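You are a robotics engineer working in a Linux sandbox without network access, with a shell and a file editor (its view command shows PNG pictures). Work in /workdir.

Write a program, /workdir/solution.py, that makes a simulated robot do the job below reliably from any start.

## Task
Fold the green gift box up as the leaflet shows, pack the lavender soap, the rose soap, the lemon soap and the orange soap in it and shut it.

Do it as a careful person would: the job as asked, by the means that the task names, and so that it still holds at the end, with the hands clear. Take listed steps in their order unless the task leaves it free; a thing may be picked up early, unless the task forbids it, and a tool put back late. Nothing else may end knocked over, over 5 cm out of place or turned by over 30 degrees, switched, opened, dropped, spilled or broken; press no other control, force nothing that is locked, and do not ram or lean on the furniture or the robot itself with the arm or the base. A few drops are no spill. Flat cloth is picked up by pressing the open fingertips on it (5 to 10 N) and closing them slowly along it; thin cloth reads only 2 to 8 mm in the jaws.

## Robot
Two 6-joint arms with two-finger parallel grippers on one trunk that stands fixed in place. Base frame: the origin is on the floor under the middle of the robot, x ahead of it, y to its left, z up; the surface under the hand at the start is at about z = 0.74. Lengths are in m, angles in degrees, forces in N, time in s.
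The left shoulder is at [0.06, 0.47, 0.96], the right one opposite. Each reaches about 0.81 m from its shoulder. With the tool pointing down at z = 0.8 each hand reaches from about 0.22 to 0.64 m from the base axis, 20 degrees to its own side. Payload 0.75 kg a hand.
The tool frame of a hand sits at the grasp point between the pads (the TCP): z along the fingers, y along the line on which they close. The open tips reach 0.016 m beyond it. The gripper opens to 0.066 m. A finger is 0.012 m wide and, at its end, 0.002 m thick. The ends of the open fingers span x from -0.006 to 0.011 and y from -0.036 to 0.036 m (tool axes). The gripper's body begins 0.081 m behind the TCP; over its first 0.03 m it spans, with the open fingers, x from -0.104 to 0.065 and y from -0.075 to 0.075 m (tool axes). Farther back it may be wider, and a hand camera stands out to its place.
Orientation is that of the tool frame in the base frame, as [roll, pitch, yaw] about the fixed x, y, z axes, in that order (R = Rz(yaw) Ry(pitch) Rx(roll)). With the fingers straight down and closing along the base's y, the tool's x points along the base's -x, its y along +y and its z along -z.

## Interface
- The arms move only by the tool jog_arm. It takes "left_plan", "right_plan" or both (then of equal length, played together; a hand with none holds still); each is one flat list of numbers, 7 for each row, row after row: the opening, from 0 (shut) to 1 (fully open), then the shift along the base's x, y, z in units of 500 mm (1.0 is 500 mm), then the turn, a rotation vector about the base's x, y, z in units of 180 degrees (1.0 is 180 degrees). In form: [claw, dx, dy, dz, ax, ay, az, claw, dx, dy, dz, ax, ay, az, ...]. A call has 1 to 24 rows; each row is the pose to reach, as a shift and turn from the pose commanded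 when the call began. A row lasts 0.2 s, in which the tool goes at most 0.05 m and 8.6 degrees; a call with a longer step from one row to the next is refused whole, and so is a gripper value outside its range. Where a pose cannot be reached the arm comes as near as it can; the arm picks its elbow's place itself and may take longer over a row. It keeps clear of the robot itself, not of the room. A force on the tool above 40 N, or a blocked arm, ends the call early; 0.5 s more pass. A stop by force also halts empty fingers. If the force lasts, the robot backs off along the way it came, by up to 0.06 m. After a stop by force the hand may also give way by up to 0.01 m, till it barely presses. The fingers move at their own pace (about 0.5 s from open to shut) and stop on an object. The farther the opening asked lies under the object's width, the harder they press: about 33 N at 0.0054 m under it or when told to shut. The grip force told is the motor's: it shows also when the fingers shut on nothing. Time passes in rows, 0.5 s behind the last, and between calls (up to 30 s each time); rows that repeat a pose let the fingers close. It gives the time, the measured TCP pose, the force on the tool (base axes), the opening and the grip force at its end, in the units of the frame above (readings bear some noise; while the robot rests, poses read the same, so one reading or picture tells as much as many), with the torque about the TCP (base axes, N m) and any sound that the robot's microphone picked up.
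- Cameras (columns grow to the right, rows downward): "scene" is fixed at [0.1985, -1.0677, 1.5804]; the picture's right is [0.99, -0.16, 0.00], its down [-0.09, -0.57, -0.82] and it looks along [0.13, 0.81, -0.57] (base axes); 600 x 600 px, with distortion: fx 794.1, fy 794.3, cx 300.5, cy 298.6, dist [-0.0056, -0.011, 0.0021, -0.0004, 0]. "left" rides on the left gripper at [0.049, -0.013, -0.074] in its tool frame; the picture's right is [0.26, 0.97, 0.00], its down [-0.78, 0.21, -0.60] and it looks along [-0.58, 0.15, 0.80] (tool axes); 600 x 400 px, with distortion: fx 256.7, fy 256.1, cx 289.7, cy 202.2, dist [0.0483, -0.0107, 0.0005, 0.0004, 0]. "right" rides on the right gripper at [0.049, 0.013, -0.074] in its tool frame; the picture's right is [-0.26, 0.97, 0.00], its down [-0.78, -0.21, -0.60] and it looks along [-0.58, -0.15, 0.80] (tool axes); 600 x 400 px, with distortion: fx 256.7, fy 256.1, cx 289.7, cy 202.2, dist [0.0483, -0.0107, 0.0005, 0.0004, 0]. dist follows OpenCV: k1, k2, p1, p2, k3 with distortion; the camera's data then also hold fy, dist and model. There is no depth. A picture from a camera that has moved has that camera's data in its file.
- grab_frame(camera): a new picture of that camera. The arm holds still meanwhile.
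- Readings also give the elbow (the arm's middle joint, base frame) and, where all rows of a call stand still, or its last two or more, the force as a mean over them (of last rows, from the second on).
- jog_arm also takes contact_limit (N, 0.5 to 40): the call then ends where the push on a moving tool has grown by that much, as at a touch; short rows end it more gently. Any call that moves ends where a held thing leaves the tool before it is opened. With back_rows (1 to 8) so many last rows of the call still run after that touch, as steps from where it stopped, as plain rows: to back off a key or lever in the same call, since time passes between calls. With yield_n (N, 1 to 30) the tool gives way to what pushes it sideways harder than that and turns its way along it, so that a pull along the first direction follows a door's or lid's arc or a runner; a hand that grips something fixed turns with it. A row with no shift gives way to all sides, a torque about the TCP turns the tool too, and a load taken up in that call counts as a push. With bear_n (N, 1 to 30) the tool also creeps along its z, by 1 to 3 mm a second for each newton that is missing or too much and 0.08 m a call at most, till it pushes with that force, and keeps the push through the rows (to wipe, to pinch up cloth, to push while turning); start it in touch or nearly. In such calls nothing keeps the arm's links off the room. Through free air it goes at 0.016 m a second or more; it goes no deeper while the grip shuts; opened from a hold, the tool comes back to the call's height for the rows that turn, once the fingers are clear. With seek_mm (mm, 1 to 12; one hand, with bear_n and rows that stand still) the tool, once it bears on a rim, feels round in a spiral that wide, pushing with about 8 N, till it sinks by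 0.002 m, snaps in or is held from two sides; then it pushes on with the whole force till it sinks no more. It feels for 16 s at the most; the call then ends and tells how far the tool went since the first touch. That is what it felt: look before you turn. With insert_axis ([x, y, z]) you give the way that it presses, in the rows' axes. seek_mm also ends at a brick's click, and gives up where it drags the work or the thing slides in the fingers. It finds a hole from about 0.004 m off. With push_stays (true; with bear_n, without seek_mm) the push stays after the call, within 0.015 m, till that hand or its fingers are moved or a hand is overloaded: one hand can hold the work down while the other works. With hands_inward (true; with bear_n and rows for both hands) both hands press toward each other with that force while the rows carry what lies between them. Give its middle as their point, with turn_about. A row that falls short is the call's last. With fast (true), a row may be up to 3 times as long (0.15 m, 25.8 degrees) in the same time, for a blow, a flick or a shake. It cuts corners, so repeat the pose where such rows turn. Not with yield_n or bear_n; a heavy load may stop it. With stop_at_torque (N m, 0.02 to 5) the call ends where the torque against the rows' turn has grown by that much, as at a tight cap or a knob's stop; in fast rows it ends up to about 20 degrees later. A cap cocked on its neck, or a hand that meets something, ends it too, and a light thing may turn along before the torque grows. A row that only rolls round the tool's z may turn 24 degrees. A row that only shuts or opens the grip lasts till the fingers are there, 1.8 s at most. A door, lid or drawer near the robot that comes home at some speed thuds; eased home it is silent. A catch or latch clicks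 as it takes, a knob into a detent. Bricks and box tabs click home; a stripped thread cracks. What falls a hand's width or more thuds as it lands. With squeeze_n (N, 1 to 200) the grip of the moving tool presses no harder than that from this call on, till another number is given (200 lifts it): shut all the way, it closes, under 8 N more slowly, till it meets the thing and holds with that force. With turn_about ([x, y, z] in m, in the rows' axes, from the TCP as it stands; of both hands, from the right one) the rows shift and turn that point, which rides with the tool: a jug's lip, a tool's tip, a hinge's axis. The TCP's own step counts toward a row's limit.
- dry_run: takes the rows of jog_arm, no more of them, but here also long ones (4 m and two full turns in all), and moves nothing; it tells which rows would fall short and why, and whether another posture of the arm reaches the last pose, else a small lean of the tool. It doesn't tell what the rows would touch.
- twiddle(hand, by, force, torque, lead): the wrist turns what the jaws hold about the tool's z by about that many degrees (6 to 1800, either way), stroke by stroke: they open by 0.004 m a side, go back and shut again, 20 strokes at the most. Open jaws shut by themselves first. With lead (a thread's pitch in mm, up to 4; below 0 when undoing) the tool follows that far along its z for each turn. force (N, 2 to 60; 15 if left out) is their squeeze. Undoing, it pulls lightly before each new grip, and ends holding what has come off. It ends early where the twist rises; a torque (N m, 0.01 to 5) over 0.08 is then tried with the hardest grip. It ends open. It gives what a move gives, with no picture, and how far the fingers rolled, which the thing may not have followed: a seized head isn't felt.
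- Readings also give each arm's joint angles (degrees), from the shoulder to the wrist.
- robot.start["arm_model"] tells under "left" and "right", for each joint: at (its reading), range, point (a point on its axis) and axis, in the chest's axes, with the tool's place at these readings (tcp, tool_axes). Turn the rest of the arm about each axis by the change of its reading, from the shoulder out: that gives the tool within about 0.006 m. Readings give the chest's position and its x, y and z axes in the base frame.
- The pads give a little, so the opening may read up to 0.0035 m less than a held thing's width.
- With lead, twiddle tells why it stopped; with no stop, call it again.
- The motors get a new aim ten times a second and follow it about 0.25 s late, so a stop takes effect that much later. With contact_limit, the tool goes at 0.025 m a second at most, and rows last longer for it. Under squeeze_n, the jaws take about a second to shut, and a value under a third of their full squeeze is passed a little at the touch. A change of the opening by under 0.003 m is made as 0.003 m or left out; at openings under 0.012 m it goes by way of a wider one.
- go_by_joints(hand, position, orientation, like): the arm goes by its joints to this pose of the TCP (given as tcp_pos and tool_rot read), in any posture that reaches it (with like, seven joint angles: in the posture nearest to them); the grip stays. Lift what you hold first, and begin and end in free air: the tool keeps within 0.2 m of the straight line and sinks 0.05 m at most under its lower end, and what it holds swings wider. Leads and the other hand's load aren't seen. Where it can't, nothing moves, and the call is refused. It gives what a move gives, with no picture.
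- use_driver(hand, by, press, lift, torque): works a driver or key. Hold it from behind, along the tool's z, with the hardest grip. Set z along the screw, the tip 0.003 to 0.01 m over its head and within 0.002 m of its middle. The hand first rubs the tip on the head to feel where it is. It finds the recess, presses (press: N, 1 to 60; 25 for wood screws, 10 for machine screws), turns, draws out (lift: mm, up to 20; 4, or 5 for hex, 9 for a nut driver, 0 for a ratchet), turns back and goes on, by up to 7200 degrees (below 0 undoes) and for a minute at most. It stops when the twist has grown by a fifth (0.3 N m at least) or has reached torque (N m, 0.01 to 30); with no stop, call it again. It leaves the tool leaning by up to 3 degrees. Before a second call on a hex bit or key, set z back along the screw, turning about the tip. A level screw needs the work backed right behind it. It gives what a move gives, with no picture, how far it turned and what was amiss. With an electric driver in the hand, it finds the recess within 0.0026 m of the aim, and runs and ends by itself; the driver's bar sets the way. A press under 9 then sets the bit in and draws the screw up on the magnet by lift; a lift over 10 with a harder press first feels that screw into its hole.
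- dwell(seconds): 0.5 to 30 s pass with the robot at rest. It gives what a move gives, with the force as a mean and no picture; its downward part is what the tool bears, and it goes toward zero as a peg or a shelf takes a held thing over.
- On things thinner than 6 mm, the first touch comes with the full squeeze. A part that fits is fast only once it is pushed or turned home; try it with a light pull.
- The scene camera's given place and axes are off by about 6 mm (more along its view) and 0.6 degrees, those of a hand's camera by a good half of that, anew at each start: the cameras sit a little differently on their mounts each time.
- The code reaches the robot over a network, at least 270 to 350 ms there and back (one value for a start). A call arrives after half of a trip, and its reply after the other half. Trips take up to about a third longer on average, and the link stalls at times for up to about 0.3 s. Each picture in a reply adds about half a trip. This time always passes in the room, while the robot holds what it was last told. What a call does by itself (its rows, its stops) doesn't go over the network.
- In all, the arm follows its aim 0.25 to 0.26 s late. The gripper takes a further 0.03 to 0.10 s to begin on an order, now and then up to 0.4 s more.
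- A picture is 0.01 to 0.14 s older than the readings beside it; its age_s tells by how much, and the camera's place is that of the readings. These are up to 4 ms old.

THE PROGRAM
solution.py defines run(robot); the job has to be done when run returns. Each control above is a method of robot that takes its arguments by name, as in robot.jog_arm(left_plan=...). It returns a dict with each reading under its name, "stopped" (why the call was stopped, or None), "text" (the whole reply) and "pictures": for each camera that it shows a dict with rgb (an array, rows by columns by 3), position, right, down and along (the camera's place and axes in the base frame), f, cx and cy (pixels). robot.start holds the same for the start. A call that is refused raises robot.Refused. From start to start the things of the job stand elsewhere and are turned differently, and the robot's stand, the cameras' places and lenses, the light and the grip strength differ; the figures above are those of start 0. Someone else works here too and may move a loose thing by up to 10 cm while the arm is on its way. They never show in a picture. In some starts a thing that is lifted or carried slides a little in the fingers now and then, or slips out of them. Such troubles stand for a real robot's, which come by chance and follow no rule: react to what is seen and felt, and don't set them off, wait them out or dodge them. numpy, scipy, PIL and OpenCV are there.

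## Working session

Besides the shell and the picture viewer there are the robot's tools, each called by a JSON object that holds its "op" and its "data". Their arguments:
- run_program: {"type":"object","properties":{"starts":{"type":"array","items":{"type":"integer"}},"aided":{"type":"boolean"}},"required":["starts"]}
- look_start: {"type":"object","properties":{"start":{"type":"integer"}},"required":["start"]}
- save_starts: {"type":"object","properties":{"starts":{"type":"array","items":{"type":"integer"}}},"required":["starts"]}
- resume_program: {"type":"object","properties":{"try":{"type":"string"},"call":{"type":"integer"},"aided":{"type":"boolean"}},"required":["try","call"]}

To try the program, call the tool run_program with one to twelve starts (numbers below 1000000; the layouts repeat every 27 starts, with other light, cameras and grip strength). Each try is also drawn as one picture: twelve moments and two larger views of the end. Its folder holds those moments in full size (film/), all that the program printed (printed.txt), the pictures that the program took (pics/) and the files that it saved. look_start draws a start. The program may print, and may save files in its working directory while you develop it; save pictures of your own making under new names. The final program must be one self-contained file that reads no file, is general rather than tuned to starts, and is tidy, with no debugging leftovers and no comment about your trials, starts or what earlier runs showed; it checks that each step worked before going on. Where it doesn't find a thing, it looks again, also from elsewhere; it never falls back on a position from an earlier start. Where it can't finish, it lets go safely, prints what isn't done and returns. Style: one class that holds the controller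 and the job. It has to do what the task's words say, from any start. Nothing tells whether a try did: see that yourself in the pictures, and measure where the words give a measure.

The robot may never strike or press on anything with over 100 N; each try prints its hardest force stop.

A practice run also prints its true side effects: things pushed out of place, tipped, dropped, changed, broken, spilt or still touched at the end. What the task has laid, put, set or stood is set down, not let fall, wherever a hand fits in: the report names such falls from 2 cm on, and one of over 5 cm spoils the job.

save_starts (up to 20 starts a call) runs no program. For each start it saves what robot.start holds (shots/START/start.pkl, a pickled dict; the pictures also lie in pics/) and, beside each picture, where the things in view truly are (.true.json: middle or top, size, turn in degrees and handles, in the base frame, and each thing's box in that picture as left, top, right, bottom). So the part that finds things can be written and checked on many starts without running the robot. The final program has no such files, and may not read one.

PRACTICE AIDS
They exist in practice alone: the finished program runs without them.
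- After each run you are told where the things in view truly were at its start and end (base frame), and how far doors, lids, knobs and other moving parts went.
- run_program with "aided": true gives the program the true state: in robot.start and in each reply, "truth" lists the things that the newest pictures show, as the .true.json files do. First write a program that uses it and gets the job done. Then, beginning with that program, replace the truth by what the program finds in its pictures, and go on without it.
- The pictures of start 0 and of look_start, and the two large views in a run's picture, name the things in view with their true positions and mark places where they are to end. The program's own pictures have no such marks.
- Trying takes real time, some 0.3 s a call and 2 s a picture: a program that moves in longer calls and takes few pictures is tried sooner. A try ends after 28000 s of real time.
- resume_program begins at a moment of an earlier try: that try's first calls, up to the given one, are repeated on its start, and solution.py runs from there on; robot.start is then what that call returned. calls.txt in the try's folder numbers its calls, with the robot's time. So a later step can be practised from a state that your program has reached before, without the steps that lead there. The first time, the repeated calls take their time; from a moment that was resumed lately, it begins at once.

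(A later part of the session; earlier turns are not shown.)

{"op": "run_program", "data": {"starts": [0,3,9,14,20,24], "aided": true}}

```text
start 0: the program ran to its end; ended at 851 s after 383 calls; force stops 0; side effects: none; picture: runs/059_start0/film.png
truly, at the start (base frame, m): green gift box middle [0.378, 0.081, 0.741], turned 4.0 degrees; lavender soap middle [0.414, -0.27, 0.749], turned 112.0 degrees; green gift box inside top [0.378, 0.083, 0.743], turned 4.0 degrees; rose soap middle [0.31, -0.249, 0.749], turned 76.0 degrees; lemon soap middle [0.398, -0.146, 0.749], turned 37.0 degrees; orange soap middle [0.524, -0.268, 0.749], turned -22.0 degrees; green gift box front wall middle [0.385, -0.019, 0.741], turned to -0.0 degrees (shut 90.0, open 0.0); green gift box left side middle [0.268, 0.074, 0.741], turned to 0.0 degrees (shut 90.0, open 0.0); green gift box wall top middle [0.387, -0.046, 0.741], turned to -0.0 degrees (shut 90.0, open 0.0); green gift box left front ear middle [0.275, -0.029, 0.741], turned to -0.0 degrees (shut 90.0, open 0.0); green gift box inner wall middle [0.389, -0.073, 0.741], turned to 0.0 degrees (shut 90.0, open 0.0); green gift box back wall middle [0.371, 0.182, 0.741], turned to -0.0 degrees (shut 90.0, open 0.0); green gift box right side middle [0.488, 0.089, 0.741], turned to 0.0 degrees (shut 90.0, open 0.0); green gift box right front ear middle [0.495, -0.013, 0.741], turned to -0.0 degrees (shut 90.0, open 0.0); green gift box left back ear middle [0.261, 0.174, 0.741], turned to 0.0 degrees (shut 90.0, open 0.0); green gift box right back ear middle [0.481, 0.189, 0.741], turned to 0.0 degrees (shut 90.0, open 0.0)
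truly, at the end (base frame, m): green gift box middle [0.426, 0.003, 0.742], turned 8.0 degrees; lavender soap middle [0.29, -0.348, 0.749], turned 180.0 degrees; green gift box inside top [0.426, 0.005, 0.743], turned 8.0 degrees; rose soap middle [0.454, -0.348, 0.749], turned 0.0 degrees; lemon soap middle [0.533, -0.347, 0.749], turned 0.0 degrees; orange soap middle [0.373, -0.346, 0.749], turned 0.0 degrees; green gift box inner wall middle [0.438, -0.083, 0.8], turned to 64.8 degrees (shut 90.0, open 0.0); green gift box left front ear middle [0.377, -0.079, 0.769], turned to 85.7 degrees (shut 90.0, open 0.0); green gift box wall top middle [0.44, -0.102, 0.783], turned to 29.0 degrees (shut 90.0, open 0.0); green gift box left lid wing middle [0.301, 0.188, 0.742], turned to 0.0 degrees (shut 90.0, open 0.0); green gift box lid flap middle [0.388, 0.288, 0.742], turned to 0.0 degrees (shut 90.0, open 0.0); green gift box lid middle [0.4, 0.198, 0.741], turned to 0.0 degrees (shut 90.0, open 0.0); green gift box front wall middle [0.438, -0.087, 0.761], turned to 52.8 degrees (shut 90.0, open 0.0); green gift box left side middle [0.338, -0.008, 0.766], turned to 83.6 degrees (shut 90.0, open 0.0); green gift box left back ear middle [0.353, 0.076, 0.768], turned to 72.4 degrees (shut 90.0, open 0.0); green gift box back wall middle [0.413, 0.103, 0.742], turned to -0.0 degrees (shut 90.0, open 0.0)
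truly, parts that move: green gift box front wall turns from 90 (shut) to 0 (open) degrees: -0 at the start, -0 to 92.3 on the way, 52.8 at the end; green gift box left side turns from 90 (shut) to 0 (open) degrees: 0 at the start, 0 to 139.7 on the way, 83.6 at the end; green gift box wall top turns from 90 (shut) to 0 (open) degrees: -0 at the start, -0.1 to 79.6 on the way, 29 at the end; green gift box left front ear turns from 90 (shut) to 0 (open) degrees: -0 at the start, -10.7 to 144.2 on the way, 85.7 at the end; green gift box inner wall turns from 90 (shut) to 0 (open) degrees: 0 at the start, -1.4 to 110.3 on the way, 64.8 at the end; green gift box back wall turns from 90 (shut) to 0 (open) degrees: -0 at the start, -1.1 to 3.3 on the way, -0 at the end; green gift box right side turns from 90 (shut) to 0 (open) degrees: 0 at the start, 0 to 138.9 on the way, 83 at the end; green gift box right front ear turns from 90 (shut) to 0 (open) degrees: -0 at the start, -9.1 to 144.1 on the way, 85.7 at the end

start 3: the program ran to its end; ended at 851 s after 401 calls; force stops 0; side effects: none; picture: runs/059_start3/film.png
truly, at the start (base frame, m): green gift box middle [0.367, 0.095, 0.741], turned -11.0 degrees; lavender soap middle [0.344, -0.185, 0.749], turned 20.0 degrees; green gift box inside top [0.367, 0.096, 0.743], turned -11.0 degrees; rose soap middle [0.301, -0.284, 0.749], turned 114.0 degrees; lemon soap middle [0.482, -0.189, 0.749], turned -23.0 degrees; orange soap middle [0.436, -0.355, 0.749], turned -120.0 degrees; green gift box wall top middle [0.341, -0.031, 0.741], turned to -0.0 degrees (shut 90.0, open 0.0); green gift box front wall middle [0.347, -0.004, 0.741], turned to -0.0 degrees (shut 90.0, open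 0.0); green gift box left front ear middle [0.238, 0.016, 0.741], turned to -0.0 degrees (shut 90.0, open 0.0); green gift box inner wall middle [0.336, -0.057, 0.741], turned to 0.0 degrees (shut 90.0, open 0.0); green gift box left side middle [0.258, 0.116, 0.741], turned to 0.0 degrees (shut 90.0, open 0.0); green gift box right front ear middle [0.455, -0.027, 0.741], turned to -0.0 degrees (shut 90.0, open 0.0); green gift box right side middle [0.475, 0.073, 0.741], turned to 0.0 degrees (shut 90.0, open 0.0); green gift box left back ear middle [0.278, 0.215, 0.741], turned to 0.0 degrees (shut 90.0, open 0.0); green gift box back wall middle [0.386, 0.193, 0.741], turned to -0.0 degrees (shut 90.0, open 0.0); green gift box right back ear middle [0.495, 0.171, 0.741], turned to 0.0 degrees (shut 90.0, open 0.0)
truly, at the end (base frame, m): green gift box middle [0.411, 0.106, 0.742], turned -17.0 degrees; lavender soap middle [0.602, -0.357, 0.749], turned -1.0 degrees; green gift box inside top [0.411, 0.108, 0.743], turned -17.0 degrees; lemon soap middle [0.521, -0.356, 0.749], turned -1.0 degrees; orange soap middle [0.436, -0.355, 0.749], turned -120.0 degrees; green gift box left back ear middle [0.372, 0.196, 0.769], turned to 87.9 degrees (shut 90.0, open 0.0); green gift box left side middle [0.325, 0.132, 0.765], turned to 83.1 degrees (shut 90.0, open 0.0); green gift box inner wall middle [0.378, -0.003, 0.804], turned to 33.5 degrees (shut 90.0, open 0.0); green gift box left lid wing middle [0.373, 0.326, 0.742], turned to 0.0 degrees (shut 90.0, open 0.0); green gift box back wall middle [0.44, 0.203, 0.742], turned to -0.0 degrees (shut 90.0, open 0.0); green gift box wall top middle [0.378, -0.002, 0.777], turned to 15.5 degrees (shut 90.0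, open 0.0); green gift box right back ear middle [0.492, 0.158, 0.769], turned to 90.2 degrees (shut 90.0, open 0.0); green gift box left front ear middle [0.331, 0.051, 0.769], turned to 84.2 degrees (shut 90.0, open 0.0); green gift box lid middle [0.468, 0.294, 0.741], turned to -0.0 degrees (shut 90.0, open 0.0); green gift box front wall middle [0.383, 0.016, 0.758], turned to 43.1 degrees (shut 90.0, open 0.0); green gift box right front ear middle [0.447, 0.017, 0.769], turned to 85.7 degrees (shut 90.0, open 0.0)
truly, parts that move: green gift box wall top turns from 90 (shut) to 0 (open) degrees: -0 at the start, -0.1 to 78.5 on the way, 15.5 at the end; green gift box front wall turns from 90 (shut) to 0 (open) degrees: -0 at the start, -0 to 92.4 on the way, 43.1 at the end; green gift box left front ear turns from 90 (shut) to 0 (open) degrees: -0 at the start, -13.7 to 142.2 on the way, 84.2 at the end; green gift box inner wall turns from 90 (shut) to 0 (open) degrees: 0 at the start, -0.1 to 109.8 on the way, 33.5 at the end; green gift box left side turns from 90 (shut) to 0 (open) degrees: 0 at the start, 0 to 141.1 on the way, 83.1 at the end; green gift box right front ear turns from 90 (shut) to 0 (open) degrees: -0 at the start, -7 to 144.6 on the way, 85.7 at the end; green gift box right side turns from 90 (shut) to 0 (open) degrees: 0 at the start, 0 to 137.9 on the way, 81.8 at the end; green gift box left back ear turns from 90 (shut) to 0 (open) degrees: 0 at the start, -13.7 to 149 on the way, 87.9 at the end

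start 9: the program ran to its end; ended at 1804 s after 815 calls; force stops 2, the hardest at 40 N; side effects: none; picture: runs/059_start9/film.png
truly, at the start (base frame, m): green gift box middle [0.45, 0.244, 0.741], turned 3.0 degrees; lavender soap middle [0.323, 0.008, 0.749], turned 2.0 degrees; green gift box inside top [0.45, 0.245, 0.743], turned 3.0 degrees; rose soap middle [0.289, -0.096, 0.749], turned 158.0 degrees; lemon soap middle [0.449, -0.043, 0.749], turned -118.0 degrees; orange soap middle [0.428, -0.201, 0.749], turned -9.0 degrees; green gift box left front ear middle [0.345, 0.135, 0.741], turned to -0.0 degrees (shut 90.0, open 0.0); green gift box inner wall middle [0.459, 0.089, 0.741], turned to 0.0 degrees (shut 90.0, open 0.0); green gift box wall top middle [0.457, 0.116, 0.741], turned to -0.0 degrees (shut 90.0, open 0.0); green gift box left side middle [0.34, 0.238, 0.741], turned to 0.0 degrees (shut 90.0, open 0.0); green gift box front wall middle [0.456, 0.143, 0.741], turned to -0.0 degrees (shut 90.0, open 0.0); green gift box left back ear middle [0.334, 0.338, 0.741], turned to 0.0 degrees (shut 90.0, open 0.0); green gift box back wall middle [0.445, 0.344, 0.741], turned to -0.0 degrees (shut 90.0, open 0.0); green gift box right side middle [0.561, 0.25, 0.741], turned to 0.0 degrees (shut 90.0, open 0.0); green gift box right front ear middle [0.566, 0.148, 0.741], turned to -0.0 degrees (shut 90.0, open 0.0); green gift box left lid wing middle [0.339, 0.437, 0.741], turned to 0.0 degrees (shut 90.0, open 0.0)
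truly, at the end (base frame, m): green gift box middle [0.389, -0.059, 0.741], turned 18.0 degrees; green gift box inside top [0.389, -0.057, 0.743], turned 18.0 degrees; green gift box wall top middle [0.412, -0.129, 0.79], turned to 82.5 degrees (shut 90.0, open 0.0); green gift box left lid wing middle [0.311, -0.079, 0.768], turned to 95.0 degrees (shut 90.0, open 0.0); green gift box left side middle [0.307, -0.085, 0.766], turned to 89.7 degrees (shut 90.0, open 0.0); green gift box lid middle [0.387, -0.052, 0.786], turned to 94.8 degrees (shut 90.0, open 0.0); green gift box inner wall middle [0.411, -0.125, 0.767], turned to 96.6 degrees (shut 90.0, open 0.0); green gift box front wall middle [0.413, -0.132, 0.766], turned to 89.4 degrees (shut 90.0, open 0.0); green gift box lid flap middle [0.41, -0.121, 0.763], turned to 85.0 degrees (shut 90.0, open 0.0); green gift box back wall middle [0.365, 0.015, 0.766], turned to 87.9 degrees (shut 90.0, open 0.0); green gift box right side middle [0.472, -0.032, 0.766], turned to 89.7 degrees (shut 90.0, open 0.0); leaflet middle [0.732, 0.225, 0.873], turned -93.0 degrees
truly, parts that move: green gift box left front ear turns from 90 (shut) to 0 (open) degrees: -0 at the start, -9.8 to 142.6 on the way, 89.6 at the end; green gift box inner wall turns from 90 (shut) to 0 (open) degrees: 0 at the start, 0 to 111.1 on the way, 96.6 at the end; green gift box wall top turns from 90 (shut) to 0 (open) degrees: -0 at the start, -0.1 to 90.6 on the way, 82.5 at the end; green gift box left side turns from 90 (shut) to 0 (open) degrees: 0 at the start, 0 to 139.2 on the way, 89.7 at the end; green gift box front wall turns from 90 (shut) to 0 (open) degrees: -0 at the start, -0 to 92.5 on the way, 89.4 at the end; green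 gift box left back ear turns from 90 (shut) to 0 (open) degrees: 0 at the start, -9.8 to 149.2 on the way, 90 at the end; green gift box back wall turns from 90 (shut) to 0 (open) degrees: -0 at the start, -0.9 to 91.4 on the way, 87.9 at the end; green gift box right side turns from 90 (shut) to 0 (open) degrees: 0 at the start, 0 to 138.1 on the way, 89.7 at the end

start 14: the program ran to its end; ended at 785 s after 370 calls; force stops 0; side effects: none; picture: runs/059_start14/film.png
truly, at the start (base frame, m): green gift box middle [0.313, 0.241, 0.741], turned 29.0 degrees; lavender soap middle [0.488, -0.031, 0.749], turned -99.0 degrees; green gift box inside top [0.312, 0.243, 0.743], turned 29.0 degrees; rose soap middle [0.288, -0.115, 0.749], turned 97.0 degrees; lemon soap middle [0.39, -0.048, 0.749], turned -96.0 degrees; orange soap middle [0.47, -0.187, 0.749], turned 144.0 degrees; green gift box front wall middle [0.362, 0.153, 0.741], turned to -0.0 degrees (shut 90.0, open 0.0); green gift box wall top middle [0.375, 0.129, 0.741], turned to -0.0 degrees (shut 90.0, open 0.0); green gift box inner wall middle [0.388, 0.106, 0.741], turned to 0.0 degrees (shut 90.0, open 0.0); green gift box right front ear middle [0.459, 0.205, 0.741], turned to -0.0 degrees (shut 90.0, open 0.0); green gift box right side middle [0.41, 0.295, 0.741], turned to 0.0 degrees (shut 90.0, open 0.0); green gift box left front ear middle [0.266, 0.098, 0.741], turned to -0.0 degrees (shut 90.0, open 0.0); green gift box left side middle [0.216, 0.188, 0.741], turned to 0.0 degrees (shut 90.0, open 0.0); green gift box back wall middle [0.264, 0.329, 0.741], turned to -0.0 degrees (shut 90.0, open 0.0); green gift box right back ear middle [0.361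, 0.382, 0.741], turned to 0.0 degrees (shut 90.0, open 0.0); green gift box left back ear middle [0.168, 0.275, 0.741], turned to 0.0 degrees (shut 90.0, open 0.0)
truly, at the end (base frame, m): green gift box middle [0.418, 0.011, 0.742], turned 6.0 degrees; lavender soap middle [0.54, -0.348, 0.749], turned 180.0 degrees; green gift box inside top [0.418, 0.013, 0.743], turned 6.0 degrees; rose soap middle [0.378, -0.349, 0.749], turned -180.0 degrees; lemon soap middle [0.459, -0.349, 0.749], turned -180.0 degrees; orange soap middle [0.3, -0.351, 0.749], turned 180.0 degrees; green gift box inner wall middle [0.427, -0.078, 0.8], turned to 68.8 degrees (shut 90.0, open 0.0); green gift box wall top middle [0.428, -0.096, 0.783], turned to 21.5 degrees (shut 90.0, open 0.0); green gift box left front ear middle [0.365, -0.07, 0.769], turned to 86.2 degrees (shut 90.0, open 0.0); green gift box left lid wing middle [0.298, 0.199, 0.742], turned to 1.3 degrees (shut 90.0, open 0.0); green gift box lid middle [0.398, 0.206, 0.741], turned to 0.0 degrees (shut 90.0, open 0.0); green gift box front wall middle [0.427, -0.08, 0.761], turned to 52.3 degrees (shut 90.0, open 0.0); green gift box lid flap middle [0.389, 0.297, 0.742], turned to 1.0 degrees (shut 90.0, open 0.0); green gift box left back ear middle [0.346, 0.086, 0.768], turned to 71.2 degrees (shut 90.0, open 0.0); green gift box left side middle [0.329, 0.002, 0.765], turned to 82.8 degrees (shut 90.0, open 0.0); green gift box right front ear middle [0.486, -0.058, 0.769], turned to 85.6 degrees (shut 90.0, open 0.0)
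truly, parts that move: green gift box front wall turns from 90 (shut) to 0 (open) degrees: -0 at the start, -0 to 91.5 on the way, 52.3 at the end; green gift box wall top turns from 90 (shut) to 0 (open) degrees: -0 at the start, -0.1 to 77.9 on the way, 21.5 at the end; green gift box inner wall turns from 90 (shut) to 0 (open) degrees: 0 at the start, 0 to 121.4 on the way, 68.8 at the end; green gift box right front ear turns from 90 (shut) to 0 (open) degrees: -0 at the start, -6.9 to 144.3 on the way, 85.6 at the end; green gift box right side turns from 90 (shut) to 0 (open) degrees: 0 at the start, 0 to 137.9 on the way, 82.5 at the end; green gift box left front ear turns from 90 (shut) to 0 (open) degrees: -0 at the start, -13 to 144.9 on the way, 86.2 at the end; green gift box left side turns from 90 (shut) to 0 (open) degrees: 0 at the start, 0 to 140.7 on the way, 82.8 at the end; green gift box back wall turns from 90 (shut) to 0 (open) degrees: -0 at the start, -1 to 4.8 on the way, -0 at the end

start 20: the program ran to its end; ended at 1427 s after 683 calls; force stops 1, the hardest at 40 N; side effects: none; picture: runs/059_start20/film.png
truly, at the start (base frame, m): green gift box middle [0.279, 0.219, 0.741], turned -4.0 degrees; lavender soap middle [0.496, -0.033, 0.749], turned -63.0 degrees; green gift box inside top [0.279, 0.221, 0.743], turned -4.0 degrees; rose soap middle [0.316, -0.212, 0.749], turned -125.0 degrees; lemon soap middle [0.279, -0.025, 0.749], turned -15.0 degrees; orange soap middle [0.407, -0.26, 0.749], turned 47.0 degrees; green gift box right side middle [0.389, 0.211, 0.741], turned to 0.0 degrees (shut 90.0, open 0.0); green gift box right front ear middle [0.382, 0.109, 0.741], turned to -0.0 degrees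 (shut 90.0, open 0.0); green gift box right back ear middle [0.396, 0.311, 0.741], turned to 0.0 degrees (shut 90.0, open 0.0); green gift box front wall middle [0.272, 0.118, 0.741], turned to -0.0 degrees (shut 90.0, open 0.0); green gift box back wall middle [0.286, 0.319, 0.741], turned to -0.0 degrees (shut 90.0, open 0.0); green gift box wall top middle [0.27, 0.091, 0.741], turned to -0.0 degrees (shut 90.0, open 0.0); green gift box inner wall middle [0.268, 0.064, 0.741], turned to 0.0 degrees (shut 90.0, open 0.0); green gift box left side middle [0.168, 0.226, 0.741], turned to 0.0 degrees (shut 90.0, open 0.0); leaflet middle [0.639, 0.275, 0.873], turned -97.0 degrees; green gift box right lid wing middle [0.392, 0.411, 0.741], turned to 0.0 degrees (shut 90.0, open 0.0)
truly, at the end (base frame, m): green gift box middle [0.355, -0.033, 0.741], turned 7.0 degrees; green gift box inside top [0.355, -0.031, 0.743], turned 7.0 degrees; green gift box wall top middle [0.365, -0.106, 0.79], turned to 85.9 degrees (shut 90.0, open 0.0); green gift box front wall middle [0.365, -0.109, 0.766], turned to 89.4 degrees (shut 90.0, open 0.0); green gift box inner wall middle [0.364, -0.102, 0.766], turned to 93.2 degrees (shut 90.0, open 0.0); green gift box lid flap middle [0.363, -0.098, 0.763], turned to 84.6 degrees (shut 90.0, open 0.0); green gift box lid middle [0.354, -0.026, 0.786], turned to 95.1 degrees (shut 90.0, open 0.0); green gift box left lid wing middle [0.275, -0.038, 0.768], turned to 95.8 degrees (shut 90.0, open 0.0); green gift box left side middle [0.27, -0.044, 0.766], turned to 91.0 degrees (shut 90.0, open 0.0); green gift box right side middle [0.441, -0.022, 0.766], turned to 89.7 degrees (shut 90.0, open 0.0); green gift box back wall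 middle [0.345, 0.044, 0.766], turned to 87.6 degrees (shut 90.0, open 0.0); leaflet middle [0.663, 0.273, 0.873], turned -91.0 degrees
truly, parts that move: green gift box right side turns from 90 (shut) to 0 (open) degrees: 0 at the start, 0 to 139.1 on the way, 89.7 at the end; green gift box right front ear turns from 90 (shut) to 0 (open) degrees: -0 at the start, -9.6 to 146.9 on the way, 89.6 at the end; green gift box right back ear turns from 90 (shut) to 0 (open) degrees: 0 at the start, -9.6 to 152.3 on the way, 89.4 at the end; green gift box front wall turns from 90 (shut) to 0 (open) degrees: -0 at the start, -0 to 91.5 on the way, 89.4 at the end; green gift box back wall turns from 90 (shut) to 0 (open) degrees: -0 at the start, -1 to 90.6 on the way, 87.6 at the end; green gift box wall top turns from 90 (shut) to 0 (open) degrees: -0 at the start, -0.1 to 93.7 on the way, 85.9 at the end; green gift box inner wall turns from 90 (shut) to 0 (open) degrees: 0 at the start, -1.3 to 109.6 on the way, 93.2 at the end; green gift box left side turns from 90 (shut) to 0 (open) degrees: 0 at the start, 0 to 141.2 on the way, 91 at the end

start 24: the program ran to its end; ended at 788 s after 370 calls; force stops 0; side effects: none; picture: runs/059_start24/film.png
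truly, at the start (base frame, m): green gift box middle [0.361, 0.116, 0.741], turned 0.0 degrees; lavender soap middle [0.313, -0.154, 0.749], turned -79.0 degrees; green gift box inside top [0.361, 0.117, 0.743], turned 0.0 degrees; rose soap middle [0.366, -0.28, 0.749], turned -150.0 degrees; lemon soap middle [0.471, -0.175, 0.749], turned 2.0 degrees; orange soap middle [0.49, -0.354, 0.749], turned 103.0 degrees; green gift box front wall middle [0.361, 0.015, 0.741], turned to -0.0 degrees (shut 90.0, open 0.0); green gift box wall top middle [0.361, -0.012, 0.741], turned to -0.0 degrees (shut 90.0, open 0.0); green gift box inner wall middle [0.361, -0.039, 0.741], turned to 0.0 degrees (shut 90.0, open 0.0); green gift box left front ear middle [0.25, 0.013, 0.741], turned to -0.0 degrees (shut 90.0, open 0.0); green gift box right front ear middle [0.471, 0.014, 0.741], turned to -0.0 degrees (shut 90.0, open 0.0); green gift box left side middle [0.25, 0.116, 0.741], turned to 0.0 degrees (shut 90.0, open 0.0); green gift box right side middle [0.471, 0.116, 0.741], turned to 0.0 degrees (shut 90.0, open 0.0); green gift box back wall middle [0.36, 0.217, 0.741], turned to -0.0 degrees (shut 90.0, open 0.0); green gift box left back ear middle [0.25, 0.216, 0.741], turned to 0.0 degrees (shut 90.0, open 0.0); leaflet middle [0.633, 0.138, 0.873], turned -87.0 degrees
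truly, at the end (base frame, m): green gift box middle [0.424, 0.002, 0.742], turned 9.0 degrees; lavender soap middle [0.376, -0.35, 0.749], turned 1.0 degrees; green gift box inside top [0.424, 0.003, 0.743], turned 9.0 degrees; rose soap middle [0.298, -0.348, 0.749], turned 180.0 degrees; lemon soap middle [0.574, -0.351, 0.749], turned 0.0 degrees; orange soap middle [0.49, -0.354, 0.749], turned 103.0 degrees; green gift box inner wall middle [0.438, -0.084, 0.8], turned to 64.6 degrees (shut 90.0, open 0.0); green gift box left front ear middle [0.377, -0.083, 0.769], turned to 84.8 degrees (shut 90.0, open 0.0); green gift box wall top middle [0.441, -0.103, 0.783], turned to 28.6 degrees (shut 90.0, open 0.0); green gift box left lid wing middle [0.293, 0.183, 0.742], turned to 0.1 degrees (shut 90.0, open 0.0); green gift box lid flap middle [0.379, 0.285, 0.742], turned to 0.1 degrees (shut 90.0, open 0.0); green gift box lid middle [0.393, 0.196, 0.741], turned to 0.0 degrees (shut 90.0, open 0.0); green gift box front wall middle [0.439, -0.088, 0.761], turned to 53.1 degrees (shut 90.0, open 0.0); green gift box left side middle [0.336, -0.012, 0.766], turned to 83.3 degrees (shut 90.0, open 0.0); green gift box left back ear middle [0.348, 0.072, 0.768], turned to 71.3 degrees (shut 90.0, open 0.0); green gift box right front ear middle [0.496, -0.062, 0.769], turned to 87.0 degrees (shut 90.0, open 0.0)
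truly, parts that move: green gift box front wall turns from 90 (shut) to 0 (open) degrees: -0 at the start, -0 to 92.7 on the way, 53.1 at the end; green gift box wall top turns from 90 (shut) to 0 (open) degrees: -0 at the start, -0.1 to 77.1 on the way, 28.6 at the end; green gift box inner wall turns from 90 (shut) to 0 (open) degrees: 0 at the start, -0.1 to 110.1 on the way, 64.6 at the end; green gift box left front ear turns from 90 (shut) to 0 (open) degrees: -0 at the start, -9.8 to 142.6 on the way, 84.8 at the end; green gift box right front ear turns from 90 (shut) to 0 (open) degrees: -0 at the start, -5.1 to 149.1 on the way, 87 at the end; green gift box left side turns from 90 (shut) to 0 (open) degrees: 0 at the start, 0 to 139.2 on the way, 83.3 at the end; green gift box right side turns from 90 (shut) to 0 (open) degrees: 0 at the start, 0 to 136.9 on the way, 81.9 at the end; green gift box back wall turns from 90 (shut) to 0 (open) degrees: -0 at the start, -0.9 to 4.4 on the way, -0 at the end
```

```bash
cd /workdir && ls && ls src dev && wc -l src/*
```

```text
__pycache__
dev
dev_ctx6_first_success
pics
runs
shots
solution.py
src
start0
dev:
P.npy
a1.py
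a2.py
a3.py
aid.py
ba.py
base.py
build.sh
c1.py
c2.py
cal.json
cal.py
cand.pkl
check.py
e1.py
e2.py
e3.py
e4.py
ed.py
f1.py
fake.py
flat.py
geo.py
half.json
id.py
id2.py
job.py
k.py
k2.py
kin.py
last.sh
lay.py
lib.py
m0.png
m1.png
m2.png
mont.py
motion.py
o1.py
opt.py
ov.py
p1.py
q1.py
q2.py
q3.py
rs.sh
s.sh
s1.py
s2.py
see.py
src_ctx9_pinchwings
sum.py
t1.py
true_pose.json
util.py
v.png
v2.png
w1.py
x.py
x1.py
xb.py

src:
a_head.py
b_motion.py
c_see.py
d_hands.py
e_fold.py
f_job.py
z_aid.py
  152 src/a_head.py
  181 src/b_motion.py
  274 src/c_see.py
  242 src/d_hands.py
  344 src/e_fold.py
   69 src/f_job.py
   87 src/z_aid.py
 1349 total
```

```bash
cd /workdir && cat dev/s.sh && sh dev/s.sh 059 | cut -c1-200 | head -150
```

```text
# s.sh RUN [pattern] [cols]: key lines of all starts
cd /workdir; for d in runs/$1*; do echo "#### $d"; grep -E "${2:-^(BAD|Trying|RECOVER|FAILED|While|Looking|ALL|Traceback|== saved|.*Error|.*HEARD)}" $d/log.txt | cut -c1-${3:-170}; done
#### runs/059_start0
== saved 1 t 52.3 real 60
Trying to lay the soaps aside: the orange soap is not between the fingers
RECOVER t 84.7 826:clear_room|800:pick_up
== saved 2 t 168.2 real 156
== saved 3 t 289.3 real 299
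== saved 4 t 384.2 real 412
== saved 5 t 475.5 real 518
== saved 6 t 559.0 real 624
== saved 7 t 645.7 real 733
Trying to fold the inner wall down: the inner wall is not down
RECOVER t 744.0 1047:tuck_front
Trying to fold the inner wall down: the inner wall is not down
RECOVER t 830.7 1047:tuck_front
FAILED fold the inner wall down
#### runs/059_start14
== saved 1 t 48.2 real 59
== saved 2 t 146.6 real 146
== saved 3 t 259.0 real 281
== saved 4 t 343.2 real 391
== saved 5 t 431.3 real 496
== saved 6 t 511.1 real 599
== saved 7 t 593.2 real 701
Trying to fold the inner wall down: a row fell short
RECOVER t 633.5 1051:tuck_front|275:go|269:move|319:play
      HEARD jog_arm {'heard': 'thud'}
BAD 27 lr 391,-24,14 err 79,80,16 mis .68/.68/.67/.62/.59 fw=14/51 wt=6/42 iw=5/68 ls=88/84 lfe=86/86 lbe=88/88 rs=83/82 rfe=85/86 rbe=89/88 
Trying to fold the inner wall down: the inner wall is not down
RECOVER t 716.8 1047:tuck_front
Trying to fold the inner wall down: the inner wall is not down
RECOVER t 766.4 1047:tuck_front
FAILED fold the inner wall down
#### runs/059_start20
== saved 1 t 48.9 real 53
== saved 2 t 147.7 real 139
== saved 3 t 260.5 real 272
== saved 4 t 342.4 real 375
== saved 5 t 430.1 real 477
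== saved 6 t 510.1 real 574
== saved 7 t 592.1 real 676
      HEARD jog_arm {'heard': 'click, click'}
== saved 8 t 678.9 real 778
== saved 9 t 787.9 real 885
BAD 36 lr 382,-197,8 err 34,-154,24 mis .67 b=24/28 bw=48/80 lbe=85/87 rbe=87/89 
Trying to fold the right lid wing: stopped in row 5 (left hand): the force on the tool passed its limit at 40 N (the readings are from after the stop); the commanded pose
RECOVER t 847.1 1131:fold_on_lid|910:fold_over|876:pry|269:move
== saved 10 t 1076.9 real 1209
== saved 11 t 1156.9 real 1299
== saved 12 t 1226.3 real 1377
== saved 13 t 1250.9 real 1402
== saved 14 t 1274.9 real 1425
== saved 15 t 1299.4 real 1447
== saved 16 t 1324.6 real 1468
== saved 17 t 1348.5 real 1488
== saved 18 t 1426.4 real 1593
ALL DONE
#### runs/059_start24
== saved 1 t 49.7 real 59
Trying to lay the soaps aside: the lemon soap is not between the fingers
RECOVER t 76.0 826:clear_room|800:pick_up
== saved 2 t 140.0 real 140
== saved 3 t 253.2 real 273
== saved 4 t 335.5 real 379
== saved 5 t 424.3 real 488
== saved 6 t 505.2 real 590
== saved 7 t 588.7 real 698
Trying to fold the inner wall down: stopped in row 24 (right hand): the held thing left the tool; the commanded pose is now the measured one
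RECOVER t 669.7 1039:tuck_front|275:go|269:move|319:play
Trying to fold the inner wall down: the inner wall is not down
RECOVER t 767.8 1047:tuck_front
FAILED fold the inner wall down
#### runs/059_start3
== saved 1 t 50.0 real 58
== saved 2 t 113.0 real 116
== saved 3 t 212.2 real 239
== saved 4 t 312.3 real 357
== saved 5 t 402.1 real 465
== saved 6 t 483.4 real 567
== saved 7 t 568.0 real 678
== saved 8 t 655.9 real 784
BAD 32 lr 400,75,8 err -1,4,0 mis .06 lbe=88/88 rbe=90/91 
Trying to fold the back wall up: a row fell short
RECOVER t 742.5 1116:raise_back|1094:grasp|275:go|269:move
While letting go: the left hand does not reach [430.  -2. 842.]
While letting go: the left hand does not reach [431.  -2. 843.]
Trying to fold the back wall up: the front wall is not between the fingers
RECOVER t 765.6 1116:raise_back|1098:grasp
Looking again: a row fell short
      HEARD jog_arm {'heard': 'thud'}
BAD 39 lr 435,123,0 err -8,-9,15 mis .31 lbe=87/88 rbe=90/90 
BAD 40 lr 440,134,-15 err -3,3,0 mis .10 lbe=88/88 rbe=89/90 
BAD 41 lr 440,134,-15 err -3,2,0 mis .15 lbe=87/88 rbe=89/90 
BAD 43 lr 410,110,-17 err -1,3,0 mis .10 lbe=87/88 rbe=89/90 
BAD 44 lr 411,110,-16 err 0,3,0 mis .10 lbe=87/88 rbe=90/90 
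BAD 45 lr 409,109,-17 err -2,3,0 mis .16 lbe=86/88 rbe=89/90 
BAD 47 l 414,118,-19 err 3,12,-2 mis .26 lbe=87/88 rbe=90/90 
Trying to fold the back wall up: the box is not as it was
RECOVER t 834.4 1116:raise_back|1093:grasp|534:look
BAD 48 lr 407,111,-17 err -3,4,0 mis .16/.10/.10 b=3/0 lbe=88/88 rbe=91/90 
FAILED fold the back wall up
#### runs/059_start9
== saved 1 t 52.8 real 56
Trying to lay the soaps aside: the orange soap is not between the fingers
RECOVER t 63.8 826:clear_room|800:pick_up
== saved 2 t 167.2 real 154
== saved 3 t 287.4 real 297
== saved 4 t 369.0 real 397
== saved 5 t 460.2 real 501
== saved 6 t 543.4 real 604
== saved 7 t 630.7 real 710
      HEARD jog_arm {'heard': 'click, click'}
== saved 8 t 720.2 real 818
== saved 9 t 834.5 real 928
BAD 41 l 383,-181,0 err -3,-19,-3 mis .82 b=-0/32 bw=29/32 lbe=83/84 rbe=87/89 
Trying to fold the right lid wing: the box is not as it was
RECOVER t 933.8 1131:fold_on_lid|910:fold_over|872:pry|534:look
BAD 42 lr 395,-140,4 err 8,22,1 mis .19/.17/.16 b=-0/32 bw=11/32 lbe=78/84 rbe=86/89 
BAD 43 lr 395,-139,5 err 9,22,1 mis .16/.18/.16 b=-0/32 bw=11/32 lbe=78/84 rbe=86/89 rlw=94/1 
BAD 44 lr 398,-119,15 err 12,43,12 mis .31/.31/.31 b=-0/32 bw=31/32 lbe=89/84 rbe=91/89 rlw=85/1 
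BAD 45 lr 396,-119,15 err 10,43,11 mis .31/.32/.32 b=-0/32 bw=31/32 lbe=91/84 rbe=92/89 rlw=85/1 
BAD 46 lr 398,-111,24 err 11,51,21 mis .43/.25/.43 b=-0/32 bw=30/32 lbe=93/84 rbe=87/89 rlw=48/1 
BAD 47 lr 391,-138,2 err 5,24,-2 mis .24/.24/.24 b=-0/32 bw=13/32 lbe=86/84 rbe=87/89 rlw=82/1 
Looking again: the box is not to be seen
BAD 48 lr 393,-18,6 err 0,115,2 mis .52 b=-0/32 bw=44/32 lbe=83/84 rbe=87/89 
BAD 49 lr 403,-107,9 err 10,27,4 mis .20 b=-0/32 bw=15/32 lbe=80/84 rbe=91/89 
BAD 50 lr 402,-86,21 err 9,47,16 mis .38 b=-0/32 bw=30/32 lbe=89/84 rbe=87/89 
BAD 51 lr 396,-69,27 err 3,65,22 mis .42 b=-0/32 bw=32/32 lbe=83/84 rbe=87/89 
BAD 52 lr 405,-70,35 err 12,64,31 mis .38 b=-0/32 bw=29/32 lbe=90/84 rbe=87/89 
BAD 53 lr 397,-110,4 err 4,24,0 mis .25 b=-0/32 bw=14/32 lbe=87/84 rbe=89/89 
Trying to fold the right lid wing: the box is not to be seen
RECOVER t 1005.6 1130:fold_on_lid|1115:raise_back|733:bring|657:survey
BAD 54 lr 402,-106,6 err 9,28,2 mis .19/.21/.21 b=-0/32 bw=16/32 lbe=79/84 rbe=91/89 rlw=99/1 
BAD 55 lr 402,-105,7 err 9,28,3 mis .20/.20/.20 b=-0/32 bw=16/32 lbe=79/84 rbe=91/89 rlw=95/1 
BAD 56 lr 402,-85,20 err 9,49,15 mis .37/.38/.38 b=-0/32 bw=29/32 lbe=87/84 rbe=87/89 rlw=86/1 
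BAD 57 lr 394,-66,6 err 1,67,1 mis .37/.40/.41 b=-0/32 bw=28/32 lbe=83/84 rbe=87/89 rlw=98/1 
BAD 58 lr 405,-76,30 err 12,57,25 mis .32/.33/.34 b=-0/32 bw=31/32 lbe=91/84 rbe=87/89 rlw=86/1 
BAD 59 lr 398,-111,3 err 5,23,-2 mis .24/.25/.24 b=-0/32 bw=12/32 lbe=87/84 rbe=87/89 rlw=81/1 
Looking again: the box is not to be seen
BAD 60 lr 405,106,6 err 9,167,-1 mis .75 b=-0/32 bw=30/32 lbe=83/84 rbe=87/89 
BAD 61 lr 402,-10,28 err 6,51,21 mis .42 b=-0/32 bw=25/32 lbe=89/84 rbe=87/89 
BAD 62 lr 396,2,29 err -1,63,23 mis .51 b=-0/32 bw=30/32 lbe=83/84 rbe=87/88 
BAD 63 lr 393,27,6 err -3,88,0 mis .54 b=-0/32 bw=30/32 lbe=83/84 rbe=87/88 
BAD 64 lr 402,-25,3 err 5,36,-3 mis .20 b=-0/32 bw=24/32 lbe=83/84 rbe=91/88 
BAD 70 lr 396,-188,5 err 10,-135,-3 mis .69 b=37/38 bw=45/41 lbe=87/88 rbe=88/89 
== saved 10 t 1325.3 real 1450
== saved 11 t 1407.8 real 1539
Trying to fold the lid flap: stopped in row 11 (left hand): the force on the tool passed its limit at 40 N (the readings are from after the stop); the commanded pose is n
RECOVER t 1462.5 1131:fold_on_lid|919:fold_over|269:move|319:play
== saved 12 t 1540.2 real 1690
== saved 13 t 1566.4 real 1716
```

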